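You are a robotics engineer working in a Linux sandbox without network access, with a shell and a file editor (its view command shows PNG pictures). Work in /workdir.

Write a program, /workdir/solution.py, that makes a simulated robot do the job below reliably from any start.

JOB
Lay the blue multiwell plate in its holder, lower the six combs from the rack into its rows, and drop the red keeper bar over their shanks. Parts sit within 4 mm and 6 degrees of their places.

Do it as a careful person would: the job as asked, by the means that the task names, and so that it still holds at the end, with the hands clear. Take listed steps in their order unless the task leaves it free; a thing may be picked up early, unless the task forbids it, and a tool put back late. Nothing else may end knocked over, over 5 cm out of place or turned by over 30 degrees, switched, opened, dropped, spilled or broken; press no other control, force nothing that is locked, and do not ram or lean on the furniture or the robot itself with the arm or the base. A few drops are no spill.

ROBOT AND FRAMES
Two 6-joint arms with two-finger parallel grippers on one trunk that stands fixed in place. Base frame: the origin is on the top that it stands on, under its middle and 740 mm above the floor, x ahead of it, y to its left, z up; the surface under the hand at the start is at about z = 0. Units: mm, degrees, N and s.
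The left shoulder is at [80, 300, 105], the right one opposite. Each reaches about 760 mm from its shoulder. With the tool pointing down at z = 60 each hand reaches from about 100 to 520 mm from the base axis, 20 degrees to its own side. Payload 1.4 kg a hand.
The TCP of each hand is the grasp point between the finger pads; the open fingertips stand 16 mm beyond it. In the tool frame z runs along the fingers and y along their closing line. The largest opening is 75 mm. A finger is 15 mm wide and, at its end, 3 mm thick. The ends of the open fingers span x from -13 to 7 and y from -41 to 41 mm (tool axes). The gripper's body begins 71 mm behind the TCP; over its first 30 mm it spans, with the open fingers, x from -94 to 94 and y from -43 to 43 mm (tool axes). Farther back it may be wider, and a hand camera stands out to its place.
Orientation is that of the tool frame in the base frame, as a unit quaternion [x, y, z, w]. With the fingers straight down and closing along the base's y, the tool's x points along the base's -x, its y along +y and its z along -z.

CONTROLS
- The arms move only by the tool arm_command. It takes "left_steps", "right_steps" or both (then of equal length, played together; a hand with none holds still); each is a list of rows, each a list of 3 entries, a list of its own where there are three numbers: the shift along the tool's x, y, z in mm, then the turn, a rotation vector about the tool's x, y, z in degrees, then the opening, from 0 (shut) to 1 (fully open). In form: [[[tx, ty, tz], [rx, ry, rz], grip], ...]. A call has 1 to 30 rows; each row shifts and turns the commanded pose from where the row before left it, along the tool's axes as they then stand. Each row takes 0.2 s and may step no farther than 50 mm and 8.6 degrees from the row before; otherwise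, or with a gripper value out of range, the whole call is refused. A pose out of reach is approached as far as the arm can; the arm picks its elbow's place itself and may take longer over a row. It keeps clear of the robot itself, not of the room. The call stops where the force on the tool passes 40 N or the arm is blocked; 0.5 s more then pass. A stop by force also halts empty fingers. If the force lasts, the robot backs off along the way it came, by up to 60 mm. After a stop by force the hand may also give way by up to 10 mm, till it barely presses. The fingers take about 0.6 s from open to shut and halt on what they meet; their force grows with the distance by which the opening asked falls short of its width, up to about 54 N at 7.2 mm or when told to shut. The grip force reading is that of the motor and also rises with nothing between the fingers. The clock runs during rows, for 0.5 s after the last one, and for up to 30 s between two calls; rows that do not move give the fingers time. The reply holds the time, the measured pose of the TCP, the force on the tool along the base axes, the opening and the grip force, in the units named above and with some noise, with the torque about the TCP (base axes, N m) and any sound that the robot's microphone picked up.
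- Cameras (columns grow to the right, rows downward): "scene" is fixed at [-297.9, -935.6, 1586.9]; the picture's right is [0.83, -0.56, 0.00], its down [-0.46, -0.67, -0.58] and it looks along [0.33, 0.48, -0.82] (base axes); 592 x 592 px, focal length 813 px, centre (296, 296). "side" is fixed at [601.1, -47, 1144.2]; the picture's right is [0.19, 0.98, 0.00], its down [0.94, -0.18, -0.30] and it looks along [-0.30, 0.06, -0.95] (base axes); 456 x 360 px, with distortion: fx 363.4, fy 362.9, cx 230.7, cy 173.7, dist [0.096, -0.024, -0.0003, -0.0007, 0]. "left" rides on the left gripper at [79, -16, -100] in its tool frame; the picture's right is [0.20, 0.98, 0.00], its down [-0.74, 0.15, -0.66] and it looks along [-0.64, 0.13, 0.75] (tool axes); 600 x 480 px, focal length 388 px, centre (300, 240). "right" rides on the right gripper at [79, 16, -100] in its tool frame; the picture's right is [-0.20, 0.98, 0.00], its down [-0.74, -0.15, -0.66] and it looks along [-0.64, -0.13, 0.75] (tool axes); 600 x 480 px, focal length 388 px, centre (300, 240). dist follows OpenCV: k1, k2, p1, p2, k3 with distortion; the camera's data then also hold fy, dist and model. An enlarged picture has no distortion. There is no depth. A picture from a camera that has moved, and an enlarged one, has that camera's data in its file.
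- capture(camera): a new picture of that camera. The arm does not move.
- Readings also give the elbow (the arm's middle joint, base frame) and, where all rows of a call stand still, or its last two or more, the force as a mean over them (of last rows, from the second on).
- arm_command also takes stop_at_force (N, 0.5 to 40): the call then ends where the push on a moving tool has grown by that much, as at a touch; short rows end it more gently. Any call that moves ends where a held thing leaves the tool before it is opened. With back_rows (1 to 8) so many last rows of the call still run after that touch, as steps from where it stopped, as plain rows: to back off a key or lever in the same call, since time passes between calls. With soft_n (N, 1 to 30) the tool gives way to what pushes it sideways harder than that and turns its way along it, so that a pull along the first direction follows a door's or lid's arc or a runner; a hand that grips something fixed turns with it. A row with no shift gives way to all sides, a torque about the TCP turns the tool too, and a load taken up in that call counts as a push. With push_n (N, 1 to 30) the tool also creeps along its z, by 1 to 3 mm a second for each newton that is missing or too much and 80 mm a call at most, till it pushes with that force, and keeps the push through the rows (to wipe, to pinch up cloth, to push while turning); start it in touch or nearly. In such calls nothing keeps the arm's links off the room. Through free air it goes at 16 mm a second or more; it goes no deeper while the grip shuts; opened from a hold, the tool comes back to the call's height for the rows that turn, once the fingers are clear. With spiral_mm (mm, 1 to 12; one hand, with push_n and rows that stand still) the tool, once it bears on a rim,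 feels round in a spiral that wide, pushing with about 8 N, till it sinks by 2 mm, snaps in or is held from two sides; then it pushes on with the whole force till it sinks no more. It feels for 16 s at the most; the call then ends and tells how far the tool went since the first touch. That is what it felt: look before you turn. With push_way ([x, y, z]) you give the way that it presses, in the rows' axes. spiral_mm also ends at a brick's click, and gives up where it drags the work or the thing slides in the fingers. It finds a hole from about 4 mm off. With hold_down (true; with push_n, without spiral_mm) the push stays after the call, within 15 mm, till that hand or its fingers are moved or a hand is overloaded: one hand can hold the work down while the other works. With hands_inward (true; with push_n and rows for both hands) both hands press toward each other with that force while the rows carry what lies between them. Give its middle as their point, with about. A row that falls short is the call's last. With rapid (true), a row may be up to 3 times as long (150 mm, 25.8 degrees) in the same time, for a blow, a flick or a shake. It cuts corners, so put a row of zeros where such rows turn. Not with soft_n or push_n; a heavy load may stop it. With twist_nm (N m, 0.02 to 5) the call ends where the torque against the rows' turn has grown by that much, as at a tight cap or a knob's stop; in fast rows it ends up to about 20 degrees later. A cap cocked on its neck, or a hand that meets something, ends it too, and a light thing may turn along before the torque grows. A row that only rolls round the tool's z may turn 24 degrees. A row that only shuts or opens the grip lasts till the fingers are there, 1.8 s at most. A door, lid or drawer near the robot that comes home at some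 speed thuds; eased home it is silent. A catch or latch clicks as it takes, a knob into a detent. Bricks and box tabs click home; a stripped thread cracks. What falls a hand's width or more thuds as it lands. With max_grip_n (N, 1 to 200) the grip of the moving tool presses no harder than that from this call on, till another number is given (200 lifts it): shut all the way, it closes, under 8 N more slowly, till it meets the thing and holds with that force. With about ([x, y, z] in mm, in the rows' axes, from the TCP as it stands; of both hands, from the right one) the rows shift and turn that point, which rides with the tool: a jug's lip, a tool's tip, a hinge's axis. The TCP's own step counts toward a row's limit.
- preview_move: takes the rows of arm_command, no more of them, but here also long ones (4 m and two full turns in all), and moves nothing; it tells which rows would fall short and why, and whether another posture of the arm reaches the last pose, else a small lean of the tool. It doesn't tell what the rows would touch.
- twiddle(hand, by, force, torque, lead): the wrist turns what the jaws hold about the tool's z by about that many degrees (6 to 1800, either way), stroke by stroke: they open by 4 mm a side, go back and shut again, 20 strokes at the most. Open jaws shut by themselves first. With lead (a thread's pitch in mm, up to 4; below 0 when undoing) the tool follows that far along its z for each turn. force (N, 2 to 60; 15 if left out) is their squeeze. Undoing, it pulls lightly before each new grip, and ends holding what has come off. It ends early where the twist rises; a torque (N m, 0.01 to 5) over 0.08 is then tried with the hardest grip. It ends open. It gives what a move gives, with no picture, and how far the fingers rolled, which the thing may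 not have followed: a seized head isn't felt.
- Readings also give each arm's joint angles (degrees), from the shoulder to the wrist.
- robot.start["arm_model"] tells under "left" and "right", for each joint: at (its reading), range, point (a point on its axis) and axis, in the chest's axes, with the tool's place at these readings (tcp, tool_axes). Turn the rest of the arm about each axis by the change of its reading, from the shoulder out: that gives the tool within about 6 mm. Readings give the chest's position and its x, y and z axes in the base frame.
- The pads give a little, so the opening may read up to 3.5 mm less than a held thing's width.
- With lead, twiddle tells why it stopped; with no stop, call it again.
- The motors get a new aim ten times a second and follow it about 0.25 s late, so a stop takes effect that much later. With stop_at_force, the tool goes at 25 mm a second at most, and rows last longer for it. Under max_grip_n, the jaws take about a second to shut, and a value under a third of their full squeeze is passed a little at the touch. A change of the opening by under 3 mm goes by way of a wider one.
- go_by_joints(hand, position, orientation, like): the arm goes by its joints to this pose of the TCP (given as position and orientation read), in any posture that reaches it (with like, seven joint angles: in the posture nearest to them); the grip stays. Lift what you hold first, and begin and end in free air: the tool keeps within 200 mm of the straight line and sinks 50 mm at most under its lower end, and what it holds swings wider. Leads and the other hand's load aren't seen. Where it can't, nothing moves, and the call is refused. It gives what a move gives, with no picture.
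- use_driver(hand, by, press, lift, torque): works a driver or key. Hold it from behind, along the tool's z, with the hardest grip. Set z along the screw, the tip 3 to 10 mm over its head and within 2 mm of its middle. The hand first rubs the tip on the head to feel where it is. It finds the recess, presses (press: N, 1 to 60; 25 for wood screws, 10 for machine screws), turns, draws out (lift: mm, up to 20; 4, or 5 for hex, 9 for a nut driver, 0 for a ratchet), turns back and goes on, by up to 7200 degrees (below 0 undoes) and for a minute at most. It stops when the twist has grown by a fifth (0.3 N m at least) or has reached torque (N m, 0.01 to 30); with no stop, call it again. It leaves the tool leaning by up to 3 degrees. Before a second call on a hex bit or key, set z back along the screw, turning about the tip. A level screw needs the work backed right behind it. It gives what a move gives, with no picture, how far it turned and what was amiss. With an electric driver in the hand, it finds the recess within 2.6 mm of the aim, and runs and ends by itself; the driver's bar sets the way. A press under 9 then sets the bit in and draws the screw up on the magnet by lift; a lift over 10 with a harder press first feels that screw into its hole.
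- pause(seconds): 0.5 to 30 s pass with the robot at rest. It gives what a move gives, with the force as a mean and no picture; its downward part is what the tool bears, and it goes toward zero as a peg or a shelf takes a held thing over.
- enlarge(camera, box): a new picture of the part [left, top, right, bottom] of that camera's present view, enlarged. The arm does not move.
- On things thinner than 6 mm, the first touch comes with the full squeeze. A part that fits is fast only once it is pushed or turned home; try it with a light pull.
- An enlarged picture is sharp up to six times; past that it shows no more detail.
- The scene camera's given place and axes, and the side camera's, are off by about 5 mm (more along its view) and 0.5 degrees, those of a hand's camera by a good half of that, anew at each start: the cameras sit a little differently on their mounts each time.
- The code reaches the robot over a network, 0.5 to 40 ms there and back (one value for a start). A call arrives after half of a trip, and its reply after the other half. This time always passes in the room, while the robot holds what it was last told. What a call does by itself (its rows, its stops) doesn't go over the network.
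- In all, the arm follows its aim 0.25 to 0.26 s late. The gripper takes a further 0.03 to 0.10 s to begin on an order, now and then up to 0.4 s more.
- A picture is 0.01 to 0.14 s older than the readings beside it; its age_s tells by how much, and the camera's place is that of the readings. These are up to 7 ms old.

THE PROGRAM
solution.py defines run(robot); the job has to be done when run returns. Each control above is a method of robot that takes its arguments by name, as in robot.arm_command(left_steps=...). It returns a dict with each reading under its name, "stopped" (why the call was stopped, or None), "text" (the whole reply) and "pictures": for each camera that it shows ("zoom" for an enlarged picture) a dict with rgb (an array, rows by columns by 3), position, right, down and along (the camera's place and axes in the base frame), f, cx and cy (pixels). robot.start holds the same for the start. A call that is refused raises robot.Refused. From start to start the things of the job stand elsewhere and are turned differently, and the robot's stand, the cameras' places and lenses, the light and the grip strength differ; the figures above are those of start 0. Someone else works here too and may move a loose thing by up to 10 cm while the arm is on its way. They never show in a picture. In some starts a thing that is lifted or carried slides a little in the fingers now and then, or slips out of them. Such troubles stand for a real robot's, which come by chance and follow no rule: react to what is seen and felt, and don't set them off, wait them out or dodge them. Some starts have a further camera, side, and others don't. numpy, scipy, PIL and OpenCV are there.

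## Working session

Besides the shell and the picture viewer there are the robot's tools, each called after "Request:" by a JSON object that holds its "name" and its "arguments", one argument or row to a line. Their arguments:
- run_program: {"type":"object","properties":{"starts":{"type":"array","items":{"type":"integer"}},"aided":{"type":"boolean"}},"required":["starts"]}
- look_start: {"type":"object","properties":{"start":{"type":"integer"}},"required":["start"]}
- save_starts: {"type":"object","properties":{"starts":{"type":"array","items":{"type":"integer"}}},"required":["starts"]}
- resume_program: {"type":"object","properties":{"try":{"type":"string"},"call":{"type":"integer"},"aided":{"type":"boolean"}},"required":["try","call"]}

Start 0 reads:
time_s: 0.0
left_position: [305.0, 296.8, 129.3]
left_orientation: [0.001, 1.0, -0.003, -0.004]
left_ft_force: [-0.1, -0.6, 0.0]
left_ft_torque: [-0.01, 0.0, 0.0]
left_finger_gap: 75.0
left_finger_force: 0.0
left_joint angles: [0.5, 4.1, 0.0, 99.5, 76.9, 89.7, 0.4]
left_elbow: [99.2, 300.0, 368.0]
right_position: [397.5, -296.6, 125.3]
right_orientation: [0.0, 1.0, 0.002, -0.006]
right_ft_force: [-0.6, -0.5, 0.3]
right_ft_torque: [-0.01, 0.0, -0.02]
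right_finger_gap: 75.0
right_finger_force: 0.0
right_joint angles: [0.4, 25.4, 0.0, 73.5, 81.9, 89.8, 0.4]
right_elbow: [193.2, -299.1, 344.0]
chest position: [-0.1, -0.1, 105.0]
chest axes: [[1.0, 0.0, 0.0], [0.0, 1.0, 0.0], [0.0, 0.0, 1.0]]
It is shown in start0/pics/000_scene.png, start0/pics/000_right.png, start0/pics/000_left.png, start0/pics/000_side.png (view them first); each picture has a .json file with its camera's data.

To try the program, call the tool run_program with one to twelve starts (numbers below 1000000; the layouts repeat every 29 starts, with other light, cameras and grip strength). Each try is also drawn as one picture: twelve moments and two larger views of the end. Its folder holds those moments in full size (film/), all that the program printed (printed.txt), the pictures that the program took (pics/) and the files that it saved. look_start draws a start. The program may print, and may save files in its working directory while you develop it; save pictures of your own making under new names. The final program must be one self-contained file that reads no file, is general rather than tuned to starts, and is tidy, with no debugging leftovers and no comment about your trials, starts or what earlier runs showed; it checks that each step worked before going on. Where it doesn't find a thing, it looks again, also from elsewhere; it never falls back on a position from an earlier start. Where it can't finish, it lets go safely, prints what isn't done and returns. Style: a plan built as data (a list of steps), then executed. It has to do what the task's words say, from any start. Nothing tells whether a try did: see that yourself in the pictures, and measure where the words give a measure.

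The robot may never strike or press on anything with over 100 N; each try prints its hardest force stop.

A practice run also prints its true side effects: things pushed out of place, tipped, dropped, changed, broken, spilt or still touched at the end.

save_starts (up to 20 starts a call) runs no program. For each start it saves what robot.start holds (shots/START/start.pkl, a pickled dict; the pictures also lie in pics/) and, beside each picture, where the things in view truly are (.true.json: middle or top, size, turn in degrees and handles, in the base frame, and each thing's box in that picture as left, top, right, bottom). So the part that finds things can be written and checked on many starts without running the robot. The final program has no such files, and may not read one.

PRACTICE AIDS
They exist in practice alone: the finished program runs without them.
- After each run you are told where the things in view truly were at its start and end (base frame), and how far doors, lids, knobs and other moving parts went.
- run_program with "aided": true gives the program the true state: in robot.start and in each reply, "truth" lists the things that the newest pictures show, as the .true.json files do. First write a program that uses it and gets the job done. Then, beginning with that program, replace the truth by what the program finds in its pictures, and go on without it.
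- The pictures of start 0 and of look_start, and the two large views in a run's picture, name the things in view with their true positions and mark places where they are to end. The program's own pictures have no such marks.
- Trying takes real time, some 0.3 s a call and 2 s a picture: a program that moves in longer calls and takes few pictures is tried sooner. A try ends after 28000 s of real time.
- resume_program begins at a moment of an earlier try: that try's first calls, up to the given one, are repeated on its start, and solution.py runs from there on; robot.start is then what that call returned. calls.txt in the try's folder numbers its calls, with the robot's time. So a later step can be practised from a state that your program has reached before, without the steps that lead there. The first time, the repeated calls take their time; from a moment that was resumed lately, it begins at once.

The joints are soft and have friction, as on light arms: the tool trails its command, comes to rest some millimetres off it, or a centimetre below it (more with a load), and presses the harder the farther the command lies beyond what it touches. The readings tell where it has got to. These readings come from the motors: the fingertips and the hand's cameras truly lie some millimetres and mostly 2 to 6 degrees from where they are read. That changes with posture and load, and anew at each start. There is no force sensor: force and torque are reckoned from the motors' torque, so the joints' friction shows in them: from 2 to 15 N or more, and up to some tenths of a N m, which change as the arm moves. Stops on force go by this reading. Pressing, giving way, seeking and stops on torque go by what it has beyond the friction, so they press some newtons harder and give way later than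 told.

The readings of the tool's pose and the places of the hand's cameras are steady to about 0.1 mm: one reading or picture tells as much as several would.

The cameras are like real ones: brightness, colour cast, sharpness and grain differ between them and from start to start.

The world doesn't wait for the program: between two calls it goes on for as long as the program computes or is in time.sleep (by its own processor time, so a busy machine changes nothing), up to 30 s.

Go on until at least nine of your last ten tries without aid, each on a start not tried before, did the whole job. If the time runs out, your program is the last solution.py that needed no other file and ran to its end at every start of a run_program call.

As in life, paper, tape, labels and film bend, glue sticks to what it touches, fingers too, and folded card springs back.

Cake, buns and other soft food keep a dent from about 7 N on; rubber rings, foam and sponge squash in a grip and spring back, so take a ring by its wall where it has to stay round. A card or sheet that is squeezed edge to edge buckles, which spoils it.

```bash
cd /workdir; ls -laR . | head -50; cat start0/pics/*.json; nproc; free -g; python3 -c "import numpy, scipy, cv2, PIL; print(numpy.__version__, scipy.__version__, cv2.__version__, PIL.__version__)"
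```

```text
.:
total 16
drwxr-xr-x  4 agent agent 4096 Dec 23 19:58 .
drwxr-xr-x 22 root  root  4096 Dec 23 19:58 ..
drwxr-xr-x  2 agent agent 4096 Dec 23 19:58 pics
drwxr-xr-x  3 agent agent 4096 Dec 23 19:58 start0

./pics:
total 8
drwxr-xr-x 2 agent agent 4096 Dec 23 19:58 .
drwxr-xr-x 4 agent agent 4096 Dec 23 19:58 ..

./start0:
total 12
drwxr-xr-x 3 agent agent 4096 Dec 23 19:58 .
drwxr-xr-x 4 agent agent 4096 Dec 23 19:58 ..
drwxr-xr-x 2 agent agent 4096 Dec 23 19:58 pics

./start0/pics:
total 1420
drwxr-xr-x 2 agent agent   4096 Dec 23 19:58 .
drwxr-xr-x 3 agent agent   4096 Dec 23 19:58 ..
-rw-r--r-- 1 agent agent    196 Jan  1  1970 000_left.json
-rw-r--r-- 1 agent agent 339397 Jan  1  1970 000_left.png
-rw-r--r-- 1 agent agent    197 Jan  1  1970 000_right.json
-rw-r--r-- 1 agent agent 333798 Jan  1  1970 000_right.png
-rw-r--r-- 1 agent agent    194 Jan  1  1970 000_scene.json
-rw-r--r-- 1 agent agent 510734 Jan  1  1970 000_scene.png
-rw-r--r-- 1 agent agent    273 Jan  1  1970 000_side.json
-rw-r--r-- 1 agent agent 238241 Jan  1  1970 000_side.png
{"position": [226.9, 281.5, 230.0], "right": [-0.2011, 0.9796, -0.0039], "down": [0.7454, 0.1555, 0.6482], "along": [0.6355, 0.1275, -0.7614], "f": 387.7, "cx": 300.0, "cy": 240.0, "age_s": 0.039}{"position": [319.8, -281.2, 227.4], "right": [0.2033, 0.9791, 0.0009], "down": [0.7476, -0.1558, 0.6456], "along": [0.6323, -0.1306, -0.7637], "f": 387.7, "cx": 300.0, "cy": 240.0, "age_s": 0.021}{"position": [-297.9, -935.6, 1586.9], "right": [0.8264, -0.563, 0.0], "down": [-0.4594, -0.6744, -0.578], "along": [0.3254, 0.4777, -0.816], "f": 813.3, "cx": 296.0, "cy": 296.0, "age_s": 0.11}{"position": [601.1, -47.0, 1144.2], "right": [0.1859, 0.9826, 0.0], "down": [0.9372, -0.1773, -0.3005], "along": [-0.2953, 0.0559, -0.9538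], "f": 363.4, "cx": 230.7, "cy": 173.7, "fy": 362.9, "dist": [0.096, -0.024, -0.0003, -0.0007, 0], "model": "radial", "age_s": 0.101}2
               total        used        free      shared  buff/cache   available
Mem:               3           0           3           0           0           3
Swap:              0           0           0
2.3.5 1.16.1 4.12.0 12.3.0
```

View /workdir/start0/pics/000_scene.png

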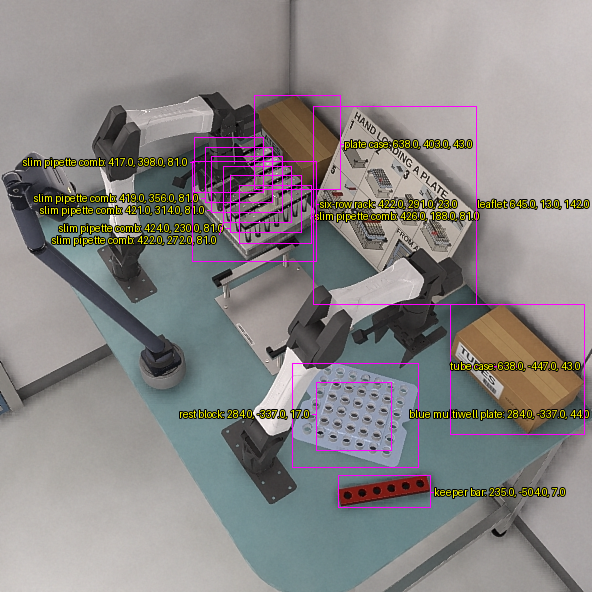

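View /workdir/start0/pics/000_right.png

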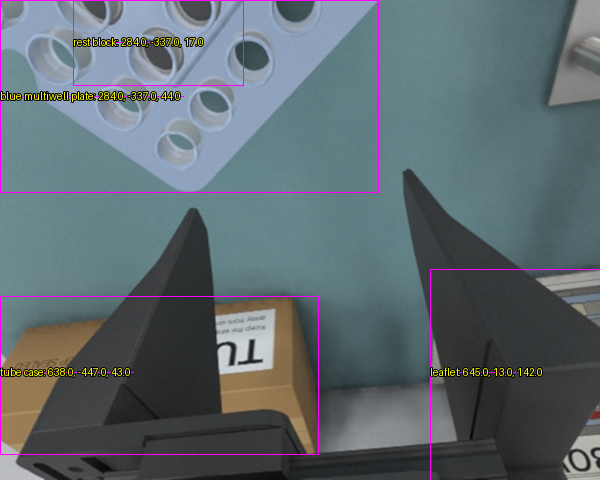

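View /workdir/start0/pics/000_left.png

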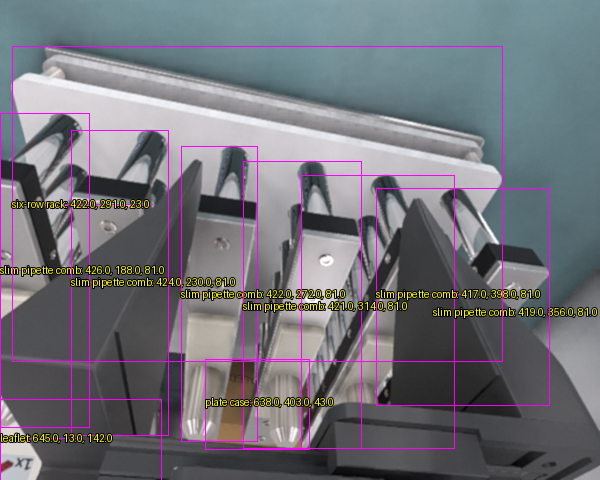

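View /workdir/start0/pics/000_side.png

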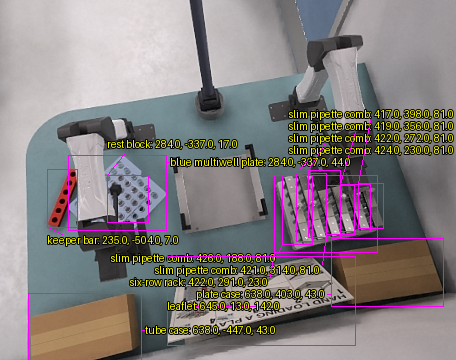

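Request:
{"name": "save_starts", "arguments": {
  "starts": [0,1,2,3,4,5,6,7,8,9,10,11,12,13,14,15,16,17,18,19]
}}

```text
shots/0: start.pkl, pics/000_scene.true.json, pics/000_right.true.json, pics/000_left.true.json, pics/000_side.true.json
shots/1: start.pkl, pics/000_scene.true.json, pics/000_right.true.json, pics/000_left.true.json, pics/000_side.true.json
shots/2: start.pkl, pics/000_scene.true.json, pics/000_right.true.json, pics/000_left.true.json, pics/000_side.true.json
shots/3: start.pkl, pics/000_scene.true.json, pics/000_right.true.json, pics/000_left.true.json, pics/000_side.true.json
shots/4: start.pkl, pics/000_scene.true.json, pics/000_right.true.json, pics/000_left.true.json, pics/000_side.true.json
shots/5: start.pkl, pics/000_scene.true.json, pics/000_right.true.json, pics/000_left.true.json, pics/000_side.true.json
shots/6: start.pkl, pics/000_scene.true.json, pics/000_right.true.json, pics/000_left.true.json, pics/000_side.true.json
shots/7: start.pkl, pics/000_scene.true.json, pics/000_right.true.json, pics/000_left.true.json, pics/000_side.true.json
shots/8: start.pkl, pics/000_scene.true.json, pics/000_right.true.json, pics/000_left.true.json, pics/000_side.true.json
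start 9: the simulator could not run this start; take another
shots/10: start.pkl, pics/000_scene.true.json, pics/000_right.true.json, pics/000_left.true.json, pics/000_side.true.json
shots/11: start.pkl, pics/000_scene.true.json, pics/000_right.true.json, pics/000_left.true.json, pics/000_side.true.json
shots/12: start.pkl, pics/000_scene.true.json, pics/000_right.true.json, pics/000_left.true.json, pics/000_side.true.json
shots/13: start.pkl, pics/000_scene.true.json, pics/000_right.true.json, pics/000_left.true.json, pics/000_side.true.json
start 14: the simulator could not run this start; take another
shots/15: start.pkl, pics/000_scene.true.json, pics/000_right.true.json, pics/000_left.true.json, pics/000_side.true.json
shots/16: start.pkl, pics/000_scene.true.json, pics/000_right.true.json, pics/000_left.true.json, pics/000_side.true.json
shots/17: start.pkl, pics/000_scene.true.json, pics/000_right.true.json, pics/000_left.true.json, pics/000_side.true.json
shots/18: start.pkl, pics/000_scene.true.json, pics/000_right.true.json, pics/000_left.true.json, pics/000_side.true.json
shots/19: start.pkl, pics/000_scene.true.json, pics/000_right.true.json, pics/000_left.true.json, pics/000_side.true.json
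```

Request:
{"name": "look_start", "arguments": {
  "start": 1
}}

```text
time_s: 0.0
left_position: [383.2, 222.6, 130.9]
left_orientation: [-0.001, 1.0, 0.003, -0.016]
left_ft_force: [-0.9, -0.6, 0.1]
left_ft_torque: [0.04, 0.0, 0.01]
left_finger_gap: 75.0
left_finger_force: 0.2
left_joint angles: [11.9, 25.2, 0.0, 72.8, 84.0, 90.0, 11.9]
left_elbow: [189.0, 273.0, 344.1]
right_position: [397.3, -297.1, 125.0]
right_orientation: [0.0, 1.0, 0.002, -0.007]
right_ft_force: [-0.3, 0.0, 0.3]
right_ft_torque: [-0.01, 0.0, -0.01]
right_finger_gap: 75.0
right_finger_force: 0.1
right_joint angles: [0.4, 25.4, 0.0, 73.6, 81.8, 89.8, 0.4]
right_elbow: [193.1, -299.0, 343.9]
chest position: [0.1, 0.0, 105.1]
chest axes: [[1.0, 0.0, 0.0], [0.0, 1.0, 0.0], [0.0, 0.0, 1.0]]
pictures: runs/002_start1/pics/000_scene.png, runs/002_start1/pics/000_right.png, runs/002_start1/pics/000_left.png, runs/002_start1/pics/000_side.png
```

```bash
cd /workdir; ls shots/0 shots/0/pics; cat shots/0/pics/000_scene.true.json; python3 -c "
import pickle
s=pickle.load(open('shots/0/start.pkl','rb'))
for k,v in s.items():
    if k=='pictures':
        for c,p in v.items(): print(c,{a:(b if a!='rgb' else b.shape) for a,b in p.items()})
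    else: print(k,repr(v))
"
```

```text
shots/0:
pics
start.pkl

shots/0/pics:
000_left.json
000_left.png
000_left.true.json
000_right.json
000_right.png
000_right.true.json
000_scene.json
000_scene.png
000_scene.true.json
000_side.json
000_side.png
000_side.true.json
{"time_s": 0.0, "things": [{"name": "blue multiwell plate", "centre": [284.0, -337.0, 44.0], "size": [230.0, 202.0, 19.0], "yaw": -52.0, "tilt": 0, "foot_top_z": [34.0, 53.0], "box": [292, 363, 418, 467]}, {"name": "slim pipette comb", "centre": [426.0, 188.0, 81.0], "size": [198.0, 24.0, 146.0], "yaw": 2.0, "tilt": 2, "foot_top_z": [8.0, 154.0], "handles": [[426.0, 190.0, 136.0]], "box": [239, 185, 311, 243]}, {"name": "slim pipette comb", "centre": [424.0, 230.0, 81.0], "size": [198.0, 24.0, 146.0], "yaw": 2.0, "tilt": 2, "foot_top_z": [8.0, 154.0], "handles": [[424.0, 232.0, 136.0]], "box": [230, 175, 301, 232]}, {"name": "slim pipette comb", "centre": [422.0, 272.0, 81.0], "size": [198.0, 24.0, 146.0], "yaw": 2.0, "tilt": 2, "foot_top_z": [8.0, 154.0], "handles": [[422.0, 274.0, 136.0]], "box": [223, 166, 291, 222]}, {"name": "slim pipette comb", "centre": [421.0, 314.0, 81.0], "size": [198.0, 24.0, 146.0], "yaw": 2.0, "tilt": 2, "foot_top_z": [8.0, 154.0], "handles": [[421.0, 316.0, 136.0]], "box": [211, 156, 282, 212]}, {"name": "slim pipette comb", "centre": [419.0, 356.0, 81.0], "size": [198.0, 24.0, 146.0], "yaw": 2.0, "tilt": 2, "foot_top_z": [8.0, 154.0], "handles": [[419.0, 358.0, 136.0]], "box": [205, 147, 272, 202]}, {"name": "slim pipette comb", "centre": [417.0, 398.0, 81.0], "size": [198.0, 24.0, 146.0], "yaw": 2.0, "tilt": 2, "foot_top_z": [8.0, 154.0], "handles": [[417.0, 400.0, 136.0]], "box": [194, 137, 263, 192]}, {"name": "keeper bar", "centre": [235.0, -504.0, 7.0], "size": [32.0,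 186.0, 14.0], "yaw": 66.0, "tilt": 0, "foot_top_z": [0.0, 14.0], "box": [338, 475, 430, 507]}, {"name": "six-row rack", "centre": [422.0, 291.0, 23.0], "size": [216.0, 256.0, 46.0], "yaw": 2.0, "tilt": 0, "foot_top_z": [0.0, 46.0], "box": [192, 161, 316, 261]}, {"name": "rest block", "centre": [284.0, -337.0, 17.0], "size": [140.0, 120.0, 34.0], "yaw": -52.0, "tilt": 0, "foot_top_z": [0.0, 34.0], "box": [316, 382, 391, 450]}, {"name": "tube case", "centre": [638.0, -447.0, 43.0], "size": [250.0, 140.0, 85.0], "yaw": -89.0, "tilt": 0, "foot_top_z": [0.0, 85.0], "box": [450, 304, 584, 434]}, {"name": "plate case", "centre": [638.0, 403.0, 43.0], "size": [250.0, 140.0, 85.0], "yaw": -91.0, "tilt": 0, "foot_top_z": [0.0, 85.0], "box": [254, 95, 340, 189]}, {"name": "leaflet", "centre": [645.0, 13.0, 142.0], "size": [420.0, 155.0, 283.0], "yaw": -88.0, "tilt": 0, "foot_top_z": [0.0, 283.0], "box": [313, 106, 476, 304]}]}stopped None
text 'time_s: 0.0\nleft_position: [305.0, 296.8, 129.3]\nleft_orientation: [0.001, 1.0, -0.003, -0.004]\nleft_ft_force: [-0.1, -0.6, 0.0]\nleft_ft_torque: [-0.01, 0.0, 0.0]\nleft_finger_gap: 75.0\nleft_finger_force: 0.0\nleft_joint angles: [0.5, 4.1, 0.0, 99.5, 76.9, 89.7, 0.4]\nleft_elbow: [99.2, 300.0, 368.0]\nright_position: [397.5, -296.6, 125.3]\nright_orientation: [0.0, 1.0, 0.002, -0.006]\nright_ft_force: [-0.6, -0.5, 0.3]\nright_ft_torque: [-0.01, 0.0, -0.02]\nright_finger_gap: 75.0\nright_finger_force: 0.0\nright_joint angles: [0.4, 25.4, 0.0, 73.5, 81.9, 89.8, 0.4]\nright_elbow: [193.2, -299.1, 344.0]\nchest position: [-0.1, -0.1, 105.0]\nchest axes: [[1.0, 0.0, 0.0], [0.0, 1.0, 0.0], [0.0, 0.0, 1.0]]'
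time_s 0.0
left_position [305.0, 296.8, 129.3]
left_orientation [0.001, 1.0, -0.003, -0.004]
left_ft_force [-0.1, -0.6, 0.0]
left_ft_torque [-0.01, 0.0, 0.0]
left_finger_gap 75.0
left_finger_force 0.0
left_joint angles [0.5, 4.1, 0.0, 99.5, 76.9, 89.7, 0.4]
left_elbow [99.2, 300.0, 368.0]
right_position [397.5, -296.6, 125.3]
right_orientation [0.0, 1.0, 0.002, -0.006]
right_ft_force [-0.6, -0.5, 0.3]
right_ft_torque [-0.01, 0.0, -0.02]
right_finger_gap 75.0
right_finger_force 0.0
right_joint angles [0.4, 25.4, 0.0, 73.5, 81.9, 89.8, 0.4]
right_elbow [193.2, -299.1, 344.0]
chest position [-0.1, -0.1, 105.0]
chest axes [[1.0, 0.0, 0.0], [0.0, 1.0, 0.0], [0.0, 0.0, 1.0]]
scene {'position': array([-297.9, -935.6, 1586.9]), 'right': array([ 0.8264, -0.563 ,  0.    ]), 'down': array([-0.4594, -0.6744, -0.578 ]), 'along': array([ 0.3254,  0.4777, -0.816 ]), 'f': 813.3, 'cx': 296.0, 'cy': 296.0, 'age_s': 0.11, 'rgb': (592, 592, 3)}
right {'position': array([ 319.8, -281.2,  227.4]), 'right': array([2.033e-01, 9.791e-01, 9.000e-04]), 'down': array([ 0.7476, -0.1558,  0.6456]), 'along': array([ 0.6323, -0.1306, -0.7637]), 'f': 387.7, 'cx': 300.0, 'cy': 240.0, 'age_s': 0.021, 'rgb': (480, 600, 3)}
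left {'position': array([226.9, 281.5, 230. ]), 'right': array([-0.2011,  0.9796, -0.0039]), 'down': array([0.7454, 0.1555, 0.6482]), 'along': array([ 0.6355,  0.1275, -0.7614]), 'f': 387.7, 'cx': 300.0, 'cy': 240.0, 'age_s': 0.039, 'rgb': (480, 600, 3)}
side {'position': array([ 601.1,  -47. , 1144.2]), 'right': array([0.1859, 0.9826, 0.    ]), 'down': array([ 0.9372, -0.1773, -0.3005]), 'along': array([-0.2953,  0.0559, -0.9538]), 'f': 363.4, 'cx': 230.7, 'cy': 173.7, 'fy': 362.9, 'dist': array([ 0.096 , -0.024 , -0.0003, -0.0007,  0.    ]), 'model': 'radial', 'age_s': 0.101, 'rgb': (360, 456, 3)}
arm_model {'left': {'at': [0.48, 4.14, 0.0, 99.46, 76.92, 89.69, 0.38], 'range': [[-148.0, 173.0], [-88.0, 118.0], [0.0, 0.0], [2.0, 175.0], [-88.0, 88.0], [2.0, 178.0], [-118.0, 118.0]], 'point': [[60.0, 300.0, -40.9], [80.0, 299.8, 0.0], [80.0, 299.8, 0.0], [99.0, 299.6, 263.3], [351.3, 297.5, 264.1], [390.1, 297.2, 189.7], [350.3, 297.4, 154.8]], 'axis': [[0.0, 0.0, -1.0], [0.0084, 1.0, 0.0], [0.0, 0.0, 0.0], [0.0084, 1.0, 0.0], [0.0084, 1.0, 0.0], [0.9999, -0.0084, -0.009], [0.0091, 0.0053, 0.9999]], 'slides': [False, False, False, False, False, False, False], 'tcp': [305.1, 296.7, 24.2], 'tool_axes': [[-1.0, 0.0019, 0.0091], [0.0018, 1.0, -0.0053], [-0.0091, -0.0053, -0.9999]]}, 'right': {'at': [0.4, 25.38, 0.0, 73.47, 81.88, 89.76, 0.42], 'range': [[-148.0, 173.0], [-88.0, 118.0], [0.0, 0.0], [2.0, 175.0], [-88.0, 88.0], [2.0, 178.0], [-118.0, 118.0]], 'point': [[60.0, -300.0, -40.9], [80.0, -299.8, 0.0], [80.0, -299.8, 0.0], [193.2, -299.0, 238.5], [444.5, -297.3, 260.1], [483.0, -297.0, 185.6], [443.1, -297.2, 150.8]], 'axis': [[0.0, 0.0, 1.0], [-0.007, 1.0, 0.0], [0.0, 0.0, 0.0], [-0.007, 1.0, 0.0], [-0.007, 1.0, 0.0], [-0.9999, -0.007, 0.0128], [-0.0129, 0.0041, -0.9999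]], 'slides': [False, False, False, False, False, False, False], 'tcp': [397.4, -296.6, 20.4], 'tool_axes': [[-0.9999, 0.0004, 0.0129], [0.0004, 1.0, 0.0041], [-0.0129, 0.0041, -0.9999]]}}
```

View /workdir/runs/002_start1/pics/000_scene.png

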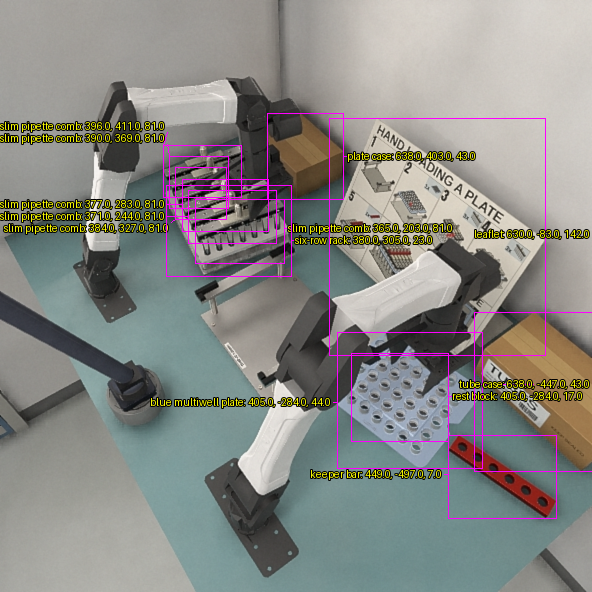

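```bash
cd /workdir; mkdir -p dev v; cat > dev/mont.py <<'E'
import pickle,glob,json,os,sys
import numpy as np, cv2
ss=sorted(int(d) for d in os.listdir('shots') if os.path.exists(f'shots/{d}/start.pkl'))
ims=[]
for s in ss:
    st=pickle.load(open(f'shots/{s}/start.pkl','rb'))
    p=st['pictures']['scene']
    t=json.load(open(f'shots/{s}/pics/000_scene.true.json'))
    print(s,list(st['pictures']),p['rgb'].shape,p['position'],p['f'],st['left_position'],st['right_position'])
    for th in t['things']:
        if 'comb' in th['name']: continue
        print('    ',th['name'],th['centre'],th['size'],th['yaw'])
    print('     combs',[(th['centre'],th['yaw'],th['tilt']) for th in t['things'] if 'comb' in th['name']][:2])
    im=cv2.resize(p['rgb'],(592,592))[:,:,::-1].copy()
    cv2.putText(im,str(s),(5,30),0,1,(0,0,255),2)
    ims.append(im)
for k in range(0,len(ims),6):
    b=ims[k:k+6]
    while len(b)<6: b.append(b[0]*0)
    cv2.imwrite(f'v/m{k//6}.png',np.vstack([np.hstack(b[:3]),np.hstack(b[3:])]))
E
python3 dev/mont.py
```

```text
0 ['scene', 'right', 'left', 'side'] (592, 592, 3) [-297.9 -935.6 1586.9] 813.3 [305.0, 296.8, 129.3] [397.5, -296.6, 125.3]
     blue multiwell plate [284.0, -337.0, 44.0] [230.0, 202.0, 19.0] -52.0
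     keeper bar [235.0, -504.0, 7.0] [32.0, 186.0, 14.0] 66.0
     six-row rack [422.0, 291.0, 23.0] [216.0, 256.0, 46.0] 2.0
     rest block [284.0, -337.0, 17.0] [140.0, 120.0, 34.0] -52.0
     tube case [638.0, -447.0, 43.0] [250.0, 140.0, 85.0] -89.0
     plate case [638.0, 403.0, 43.0] [250.0, 140.0, 85.0] -91.0
     leaflet [645.0, 13.0, 142.0] [420.0, 155.0, 283.0] -88.0
     combs [([426.0, 188.0, 81.0], 2.0, 2), ([424.0, 230.0, 81.0], 2.0, 2)]
1 ['scene', 'right', 'left', 'side'] (592, 592, 3) [ -41.5 -592.5  988.8] 576.9 [383.2, 222.6, 130.9] [397.3, -297.1, 125.0]
     blue multiwell plate [405.0, -284.0, 44.0] [230.0, 202.0, 19.0] -77.0
     keeper bar [449.0, -497.0, 7.0] [32.0, 186.0, 14.0] -165.0
     rest block [405.0, -284.0, 17.0] [140.0, 120.0, 34.0] -77.0
     six-row rack [380.0, 305.0, 23.0] [216.0, 256.0, 46.0] -9.0
     tube case [638.0, -447.0, 43.0] [250.0, 140.0, 85.0] -89.0
     leaflet [630.0, -83.0, 142.0] [420.0, 155.0, 283.0] -89.0
     plate case [638.0, 403.0, 43.0] [250.0, 140.0, 85.0] -91.0
     combs [([365.0, 203.0, 81.0], -9.0, 2), ([371.0, 244.0, 81.0], -9.0, 2)]
2 ['scene', 'right', 'left', 'side'] (592, 592, 3) [ -48.4 -618.4  910.5] 529.4 [236.7, 460.7, 129.0] [398.1, -296.5, 111.6]
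     blue multiwell plate [297.0, -258.0, 44.0] [230.0, 202.0, 19.0] -110.0
     keeper bar [375.0, -457.0, 7.0] [32.0, 186.0, 14.0] 36.0
     rest block [297.0, -258.0, 17.0] [140.0, 120.0, 34.0] -110.0
     six-row rack [379.0, 286.0, 23.0] [216.0, 256.0, 46.0] -25.0
     tube case [638.0, -447.0, 43.0] [250.0, 140.0, 85.0] -89.0
     leaflet [642.0, 0.0, 142.0] [420.0, 155.0, 283.0] -89.0
     plate case [638.0, 403.0, 43.0] [250.0, 140.0, 85.0] -91.0
     combs [([335.0, 192.0, 81.0], -25.0, 2), ([353.0, 230.0, 81.0], -25.0, 2)]
3 ['scene', 'right', 'left', 'side'] (592, 592, 3) [ -46.8 -793.1  836.3] 556.4 [297.2, 239.3, 137.6] [396.2, -297.1, 135.2]
     blue multiwell plate [348.0, -333.0, 44.0] [230.0, 202.0, 19.0] -101.0
     keeper bar [332.0, -527.0, 7.0] [32.0, 186.0, 14.0] -35.0
     six-row rack [300.0, 242.0, 23.0] [216.0, 256.0, 46.0] 5.0
     rest block [348.0, -333.0, 17.0] [140.0, 120.0, 34.0] -101.0
     leaflet [576.0, -140.0, 142.0] [420.0, 155.0, 283.0] -90.0
     tube case [588.0, -497.0, 43.0] [250.0, 140.0, 85.0] -88.0
     plate case [588.0, 353.0, 43.0] [250.0, 140.0, 85.0] -91.0
     combs [([310.0, 139.0, 81.0], 5.0, 2), ([306.0, 181.0, 81.0], 5.0, 2)]
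4 ['scene', 'right', 'left', 'side'] (592, 592, 3) [  82.2 -594.1  970.3] 605.2 [394.8, 295.7, 132.8] [398.1, -296.5, 114.0]
     blue multiwell plate [330.0, -283.0, 44.0] [230.0, 202.0, 19.0] -94.0
     keeper bar [475.0, -382.0, 7.0] [32.0, 186.0, 14.0] -8.0
     rest block [330.0, -283.0, 17.0] [140.0, 120.0, 34.0] -94.0
     six-row rack [292.0, 327.0, 23.0] [216.0, 256.0, 46.0] 12.0
     plate case [638.0, 403.0, 43.0] [250.0, 140.0, 85.0] -91.0
     tube case [638.0, -447.0, 43.0] [250.0, 140.0, 85.0] -89.0
     leaflet [581.0, -34.0, 142.0] [420.0, 155.0, 283.0] -88.0
     combs [([314.0, 226.0, 81.0], 12.0, 2), ([305.0, 268.0, 81.0], 12.0, 2)]
5 ['scene', 'right', 'left', 'side'] (592, 592, 3) [ 575.6 -719.2  798.3] 557.5 [298.9, 243.6, 132.6] [396.2, -296.9, 128.8]
     blue multiwell plate [308.0, -291.0, 44.0] [230.0, 202.0, 19.0] -128.0
     keeper bar [321.0, -471.0, 7.0] [32.0, 186.0, 14.0] -86.0
     six-row rack [371.0, 269.0, 23.0] [216.0, 256.0, 46.0] -15.0
     rest block [308.0, -291.0, 17.0] [140.0, 120.0, 34.0] -128.0
     tube case [638.0, -447.0, 43.0] [250.0, 140.0, 85.0] -89.0
     leaflet [641.0, -94.0, 142.0] [420.0, 155.0, 283.0] -91.0
     plate case [638.0, 403.0, 43.0] [250.0, 140.0, 85.0] -91.0
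     combs [([345.0, 169.0, 81.0], -15.0, 2), ([355.0, 210.0, 81.0], -15.0, 2)]
6 ['scene', 'right', 'left', 'side'] (592, 592, 3) [-149.  -868.5 1261.4] 668.3 [292.8, 373.0, 131.0] [397.0, -296.8, 127.0]
     blue multiwell plate [251.0, -346.0, 44.0] [230.0, 202.0, 19.0] -73.0
     keeper bar [289.0, -554.0, 7.0] [32.0, 186.0, 14.0] -155.0
     six-row rack [342.0, 233.0, 23.0] [216.0, 256.0, 46.0] -16.0
     rest block [251.0, -346.0, 17.0] [140.0, 120.0, 34.0] -73.0
     leaflet [585.0, -75.0, 142.0] [420.0, 155.0, 283.0] -93.0
     tube case [588.0, -497.0, 43.0] [250.0, 140.0, 85.0] -89.0
     plate case [588.0, 353.0, 43.0] [250.0, 140.0, 85.0] -91.0
     combs [([313.0, 134.0, 81.0], -16.0, 2), ([325.0, 174.0, 81.0], -16.0, 2)]
7 ['scene', 'right', 'left', 'side'] (592, 592, 3) [-202.9 -749.2  736.6] 585.0 [398.3, 296.3, 136.3] [397.4, -296.9, 102.7]
     blue multiwell plate [300.0, -374.0, 44.0] [230.0, 202.0, 19.0] -94.0
     keeper bar [329.0, -543.0, 7.0] [32.0, 186.0, 14.0] 103.0
     six-row rack [339.0, 235.0, 23.0] [216.0, 256.0, 46.0] 16.0
     rest block [300.0, -374.0, 17.0] [140.0, 120.0, 34.0] -94.0
     plate case [588.0, 353.0, 43.0] [250.0, 140.0, 85.0] -91.0
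     tube case [588.0, -497.0, 43.0] [250.0, 140.0, 85.0] -88.0
     leaflet [595.0, -58.0, 142.0] [420.0, 155.0, 283.0] -90.0
     combs [([367.0, 136.0, 81.0], 16.0, 2), ([356.0, 176.0, 81.0], 16.0, 2)]
8 ['scene', 'right', 'left', 'side'] (592, 592, 3) [-89.1  -3.1 628.2] 288.3 [304.5, 297.5, 131.7] [396.5, -297.0, 126.7]
     blue multiwell plate [339.0, -284.0, 44.0] [230.0, 202.0, 19.0] -100.0
     keeper bar [445.0, -477.0, 7.0] [32.0, 186.0, 14.0] -41.0
     rest block [339.0, -284.0, 17.0] [140.0, 120.0, 34.0] -100.0
     six-row rack [399.0, 289.0, 23.0] [216.0, 256.0, 46.0] 0.0
     leaflet [586.0, -71.0, 142.0] [420.0, 155.0, 283.0] -95.0
     tube case [638.0, -447.0, 43.0] [250.0, 140.0, 85.0] -89.0
     plate case [638.0, 403.0, 43.0] [250.0, 140.0, 85.0] -91.0
     combs [([398.0, 186.0, 81.0], 0.0, 2), ([398.0, 228.0, 81.0], 0.0, 2)]
10 ['scene', 'right', 'left', 'side'] (592, 592, 3) [-456.3 -852.9 1078.6] 747.8 [397.8, 296.4, 135.2] [398.6, -296.9, 117.2]
     blue multiwell plate [301.0, -364.0, 44.0] [230.0, 202.0, 19.0] -102.0
     keeper bar [333.0, -550.0, 7.0] [32.0, 186.0, 14.0] -48.0
     rest block [301.0, -364.0, 17.0] [140.0, 120.0, 34.0] -102.0
     six-row rack [282.0, 273.0, 23.0] [216.0, 256.0, 46.0] -22.0
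     plate case [588.0, 353.0, 43.0] [250.0, 140.0, 85.0] -92.0
     leaflet [553.0, -111.0, 142.0] [420.0, 155.0, 283.0] -97.0
     tube case [588.0, -497.0, 43.0] [250.0, 140.0, 85.0] -89.0
     combs [([243.0, 178.0, 81.0], -22.0, 2), ([260.0, 216.0, 81.0], -22.0, 1)]
11 ['scene', 'right', 'left', 'side'] (592, 592, 3) [-222.7 -703.3  696.5] 535.3 [387.2, 220.3, 126.7] [397.4, -296.7, 124.1]
     blue multiwell plate [303.0, -363.0, 44.0] [230.0, 202.0, 19.0] -72.0
     keeper bar [444.0, -514.0, 7.0] [32.0, 186.0, 14.0] -85.0
     six-row rack [374.0, 260.0, 23.0] [216.0, 256.0, 46.0] 4.0
     rest block [303.0, -363.0, 17.0] [140.0, 120.0, 34.0] -72.0
     tube case [638.0, -447.0, 43.0] [250.0, 140.0, 85.0] -89.0
     plate case [638.0, 403.0, 43.0] [250.0, 140.0, 85.0] -92.0
     leaflet [617.0, -40.0, 142.0] [420.0, 155.0, 283.0] -83.0
     combs [([382.0, 157.0, 81.0], 4.0, 2), ([378.0, 199.0, 81.0], 4.0, 2)]
12 ['scene', 'right', 'left', 'side'] (592, 592, 3) [ 368.3 -690.7  995. ] 469.8 [297.1, 243.6, 134.9] [395.2, -296.4, 131.7]
     blue multiwell plate [368.0, -399.0, 44.0] [230.0, 202.0, 19.0] -91.0
     keeper bar [368.0, -569.0, 7.0] [32.0, 186.0, 14.0] 75.0
     rest block [368.0, -399.0, 17.0] [140.0, 120.0, 34.0] -91.0
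     six-row rack [414.0, 259.0, 23.0] [216.0, 256.0, 46.0] 7.0
     leaflet [604.0, -121.0, 142.0] [420.0, 155.0, 283.0] -96.0
     tube case [638.0, -497.0, 43.0] [250.0, 140.0, 85.0] -89.0
     plate case [638.0, 353.0, 43.0] [250.0, 140.0, 85.0] -91.0
     combs [([427.0, 157.0, 81.0], 7.0, 2), ([422.0, 199.0, 81.0], 7.0, 2)]
13 ['scene', 'right', 'left', 'side'] (592, 592, 3) [ 294.2 -762.5  882.9] 488.5 [304.7, 296.8, 133.0] [397.3, -296.6, 134.0]
     blue multiwell plate [405.0, -350.0, 44.0] [230.0, 202.0, 19.0] -75.0
     keeper bar [228.0, -455.0, 7.0] [32.0, 186.0, 14.0] -174.0
     rest block [405.0, -350.0, 17.0] [140.0, 120.0, 34.0] -75.0
     six-row rack [377.0, 263.0, 23.0] [216.0, 256.0, 46.0] -25.0
     tube case [638.0, -497.0, 43.0] [250.0, 140.0, 85.0] -89.0
     leaflet [649.0, -74.0, 142.0] [420.0, 155.0, 283.0] -89.0
     plate case [638.0, 353.0, 43.0] [250.0, 140.0, 85.0] -91.0
     combs [([334.0, 169.0, 81.0], -25.0, 2), ([351.0, 207.0, 81.0], -25.0, 2)]
15 ['scene', 'right', 'left', 'side'] (592, 592, 3) [   5.7 -547.8  931.4] 495.7 [387.6, 220.6, 134.2] [396.3, -296.9, 128.8]
     blue multiwell plate [313.0, -296.0, 44.0] [230.0, 202.0, 19.0] -56.0
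     keeper bar [317.0, -456.0, 7.0] [32.0, 186.0, 14.0] 90.0
     rest block [313.0, -296.0, 17.0] [140.0, 120.0, 34.0] -56.0
     six-row rack [354.0, 330.0, 23.0] [216.0, 256.0, 46.0] -21.0
     tube case [638.0, -447.0, 43.0] [250.0, 140.0, 85.0] -89.0
     plate case [638.0, 403.0, 43.0] [250.0, 140.0, 85.0] -92.0
     leaflet [621.0, -56.0, 142.0] [420.0, 155.0, 283.0] -85.0
     combs [([317.0, 234.0, 81.0], -21.0, 2), ([333.0, 273.0, 81.0], -21.0, 2)]
16 ['scene', 'right', 'left', 'side'] (592, 592, 3) [ 543.5 -896.6  771.2] 573.3 [305.7, 294.7, 144.9] [396.2, -296.6, 130.7]
     blue multiwell plate [320.0, -317.0, 44.0] [230.0, 202.0, 19.0] -91.0
     keeper bar [228.0, -549.0, 7.0] [32.0, 186.0, 14.0] -156.0
     six-row rack [272.0, 291.0, 23.0] [216.0, 256.0, 46.0] -16.0
     rest block [320.0, -317.0, 17.0] [140.0, 120.0, 34.0] -91.0
     tube case [588.0, -497.0, 43.0] [250.0, 140.0, 85.0] -89.0
     leaflet [569.0, -48.0, 142.0] [420.0, 155.0, 283.0] -84.0
     plate case [588.0, 353.0, 43.0] [250.0, 140.0, 85.0] -92.0
     combs [([243.0, 189.0, 81.0], -16.0, 1), ([255.0, 229.0, 81.0], -16.0, 2)]
17 ['scene', 'right', 'left', 'side'] (592, 592, 3) [-342.5 -601.1  849.9] 534.2 [397.2, 296.6, 133.8] [396.7, -296.5, 124.0]
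     blue multiwell plate [276.0, -345.0, 44.0] [230.0, 202.0, 19.0] -120.0
     keeper bar [265.0, -549.0, 7.0] [32.0, 186.0, 14.0] -39.0
     six-row rack [290.0, 287.0, 23.0] [216.0, 256.0, 46.0] -19.0
     rest block [276.0, -345.0, 17.0] [140.0, 120.0, 34.0] -120.0
     plate case [588.0, 353.0, 43.0] [250.0, 140.0, 85.0] -91.0
     leaflet [552.0, -50.0, 142.0] [420.0, 155.0, 283.0] -98.0
     tube case [588.0, -497.0, 43.0] [250.0, 140.0, 85.0] -88.0
     combs [([257.0, 188.0, 81.0], -19.0, 0), ([270.0, 228.0, 81.0], -19.0, 0)]
18 ['scene', 'right', 'left', 'side'] (592, 592, 3) [-258.5 -691.4  837.4] 565.0 [398.6, 295.5, 138.6] [396.0, -296.8, 134.1]
     blue multiwell plate [362.0, -322.0, 44.0] [230.0, 202.0, 19.0] -107.0
     keeper bar [236.0, -561.0, 7.0] [32.0, 186.0, 14.0] 24.0
     rest block [362.0, -322.0, 17.0] [140.0, 120.0, 34.0] -107.0
     six-row rack [365.0, 212.0, 23.0] [216.0, 256.0, 46.0] 4.0
     plate case [588.0, 353.0, 43.0] [250.0, 140.0, 85.0] -91.0
     tube case [588.0, -497.0, 43.0] [250.0, 140.0, 85.0] -89.0
     leaflet [601.0, -75.0, 142.0] [420.0, 155.0, 283.0] -90.0
     combs [([372.0, 109.0, 81.0], 4.0, 2), ([369.0, 151.0, 81.0], 4.0, 2)]
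19 ['scene', 'right', 'left', 'side'] (592, 592, 3) [-77.6  -1.9 643.3] 252.0 [396.7, 296.7, 177.2] [396.6, -296.3, 129.4]
     blue multiwell plate [310.0, -348.0, 44.0] [230.0, 202.0, 19.0] -86.0
     keeper bar [319.0, -509.0, 7.0] [32.0, 186.0, 14.0] -113.0
     rest block [310.0, -348.0, 17.0] [140.0, 120.0, 34.0] -86.0
     six-row rack [314.0, 291.0, 23.0] [216.0, 256.0, 46.0] 28.0
     plate case [638.0, 353.0, 43.0] [250.0, 140.0, 85.0] -91.0
     leaflet [601.0, -75.0, 142.0] [420.0, 155.0, 283.0] -89.0
     tube case [638.0, -497.0, 43.0] [250.0, 140.0, 85.0] -88.0
     combs [([362.0, 200.0, 81.0], 28.0, 2), ([344.0, 233.0, 81.0], 28.0, 2)]
```

View /workdir/v/m0.png

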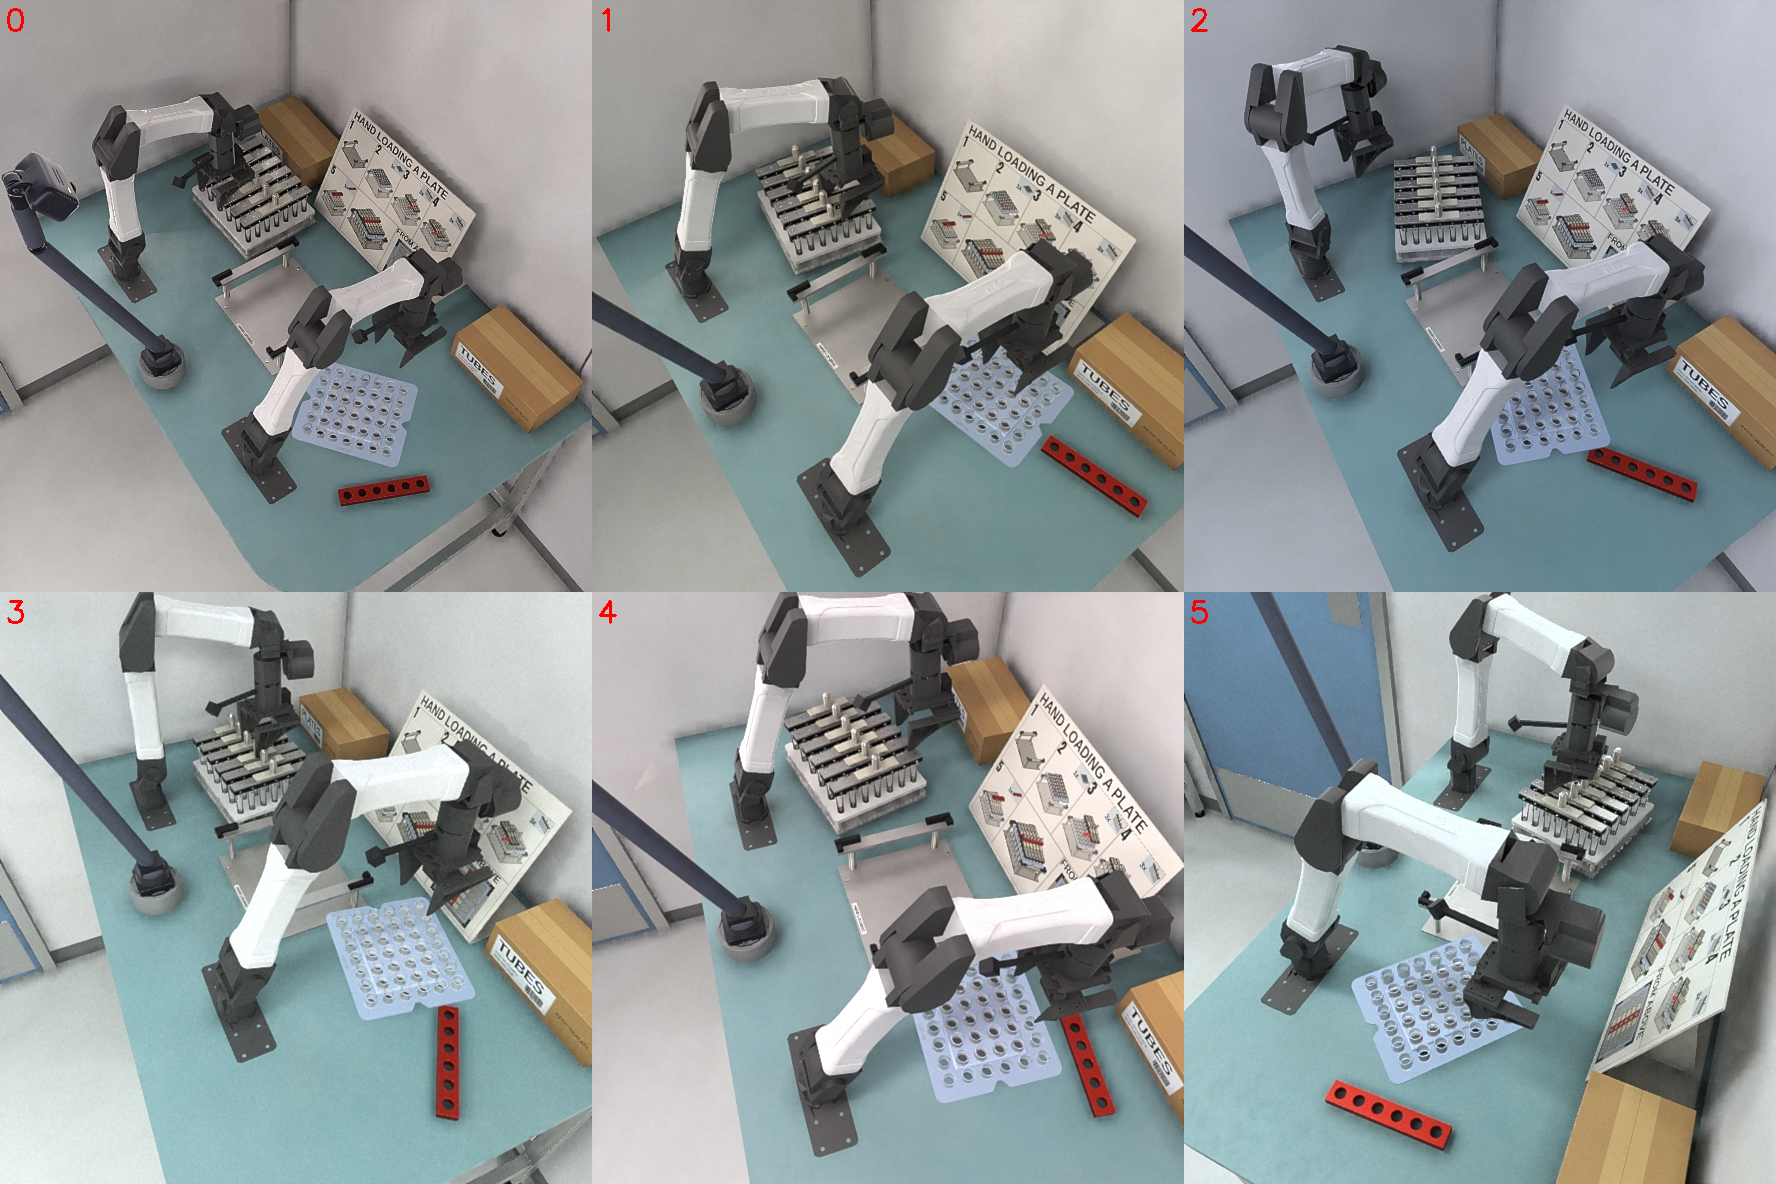

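```bash
cd /workdir; cat > dev/base.py <<'E'
import numpy as np, cv2, pickle
from scipy.spatial.transform import Rotation as Rot
DOWN=np.diag([-1.,1,-1])
def Rz(a): return Rot.from_euler('z',a,degrees=True).as_matrix()
def Ry(a): return Rot.from_euler('y',a,degrees=True).as_matrix()
def Rx(a): return Rot.from_euler('x',a,degrees=True).as_matrix()
class Dev:
    def __init__(s,robot):
        s.r=robot; s.last=robot.start; s.cmd={}; s.grip={'left':1.,'right':1.}; s.log=[]
        for h in('left','right'): s.cmd[h]=s.pose(h)
    def pose(s,h): return np.array(s.last[h+'_position'],float),Rot.from_quat(s.last[h+'_orientation']).as_matrix()
    def rows(s,h,p,R,g=None,step=40,ang=8,n=None):
        p0,R0=s.cmd[h]; p=np.array(p,float)
        if g is not None: s.grip[h]=g
        rv=Rot.from_matrix(R0.T@R).as_rotvec(degrees=True)
        n=n or max(1,int(np.ceil(max(np.linalg.norm(p-p0)/step,np.linalg.norm(rv)/ang))))
        out=[];Rc=R0
        for i in range(n):
            out.append([(Rc.T@(p-p0)/n).tolist(),(rv/n).tolist(),s.grip[h]])
            Rc=Rc@Rot.from_rotvec(rv/n,degrees=True).as_matrix()
        s.cmd[h]=(p,R)
        return out
    def go(s,h,p,R,g=None,step=40,ang=8,hold=0,**k):
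        rows=s.rows(h,p,R,g,step,ang)+[[[0,0,0],[0,0,0],s.grip[h]]]*hold
        for i in range(0,len(rows),30):
            s.last=s.r.arm_command(**{h+'_steps':rows[i:i+30]},**k)
        q,Q=s.pose(h)
        print(h,'cmd',np.round(p,1),'err',np.round(q-p,1),np.round(Rot.from_matrix(Q@R.T).as_rotvec(degrees=True),1),'F',s.last[h+'_ft_force'],'gap',s.last[h+'_finger_gap'],s.last[h+'_finger_force'],'J',s.last[h+'_joint angles'],s.last['stopped'],list(s.last['pictures']))
        s.log.append(s.last)
        return s.last
    def cap(s,c):
        r=s.r.capture(camera=c); s.log.append(r); return r
    def zoom(s,c,box):
        r=s.r.enlarge(camera=c,box=[int(b) for b in box]); s.log.append(r); return r
    def save(s): pickle.dump(s.log,open('log.pkl','wb'))
def proj(c,P):
    d=np.asarray(P,float)-c['position']; z=d@c['along']
    return np.stack([d@c['right']/z*c['f']+c['cx'],d@c['down']/z*c['f']+c['cy']],-1)
E
cat dev/base.py > solution.py; cat >> solution.py <<'E'
def run(robot):
    d=Dev(robot)
    for h,sg in(('left',1),('right',-1)):
        p,R=d.cmd[h]
        d.go(h,[p[0],p[1],230],DOWN)
        print(d.last['text'])
        d.go(h,[120,sg*560,230],Rz(sg*70)@DOWN)
    r=d.cap('scene'); print(r['text']); c=r['pictures']['scene']
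    for th in robot.start['truth']:
        print(th)
    for P,w in(([630,-83,142],130),([630,0,200],60),([630,-160,200],60),([600,0,80],60),([600,-160,80],60),([330,0,30],100),([380,305,80],80),([405,-284,44],90),([449,-497,7],70)):
        u,v=proj(c,P)
        u=min(max(u,w),592-w);v=min(max(v,w),592-w)
        r=d.zoom('scene',[u-w,v-w,u+w,v+w])
    print(r['text'],{k:v for k,v in r['pictures']['zoom'].items() if k!='rgb'})
    d.cap('side')
    d.save()
E
```

```text
(no output)
```

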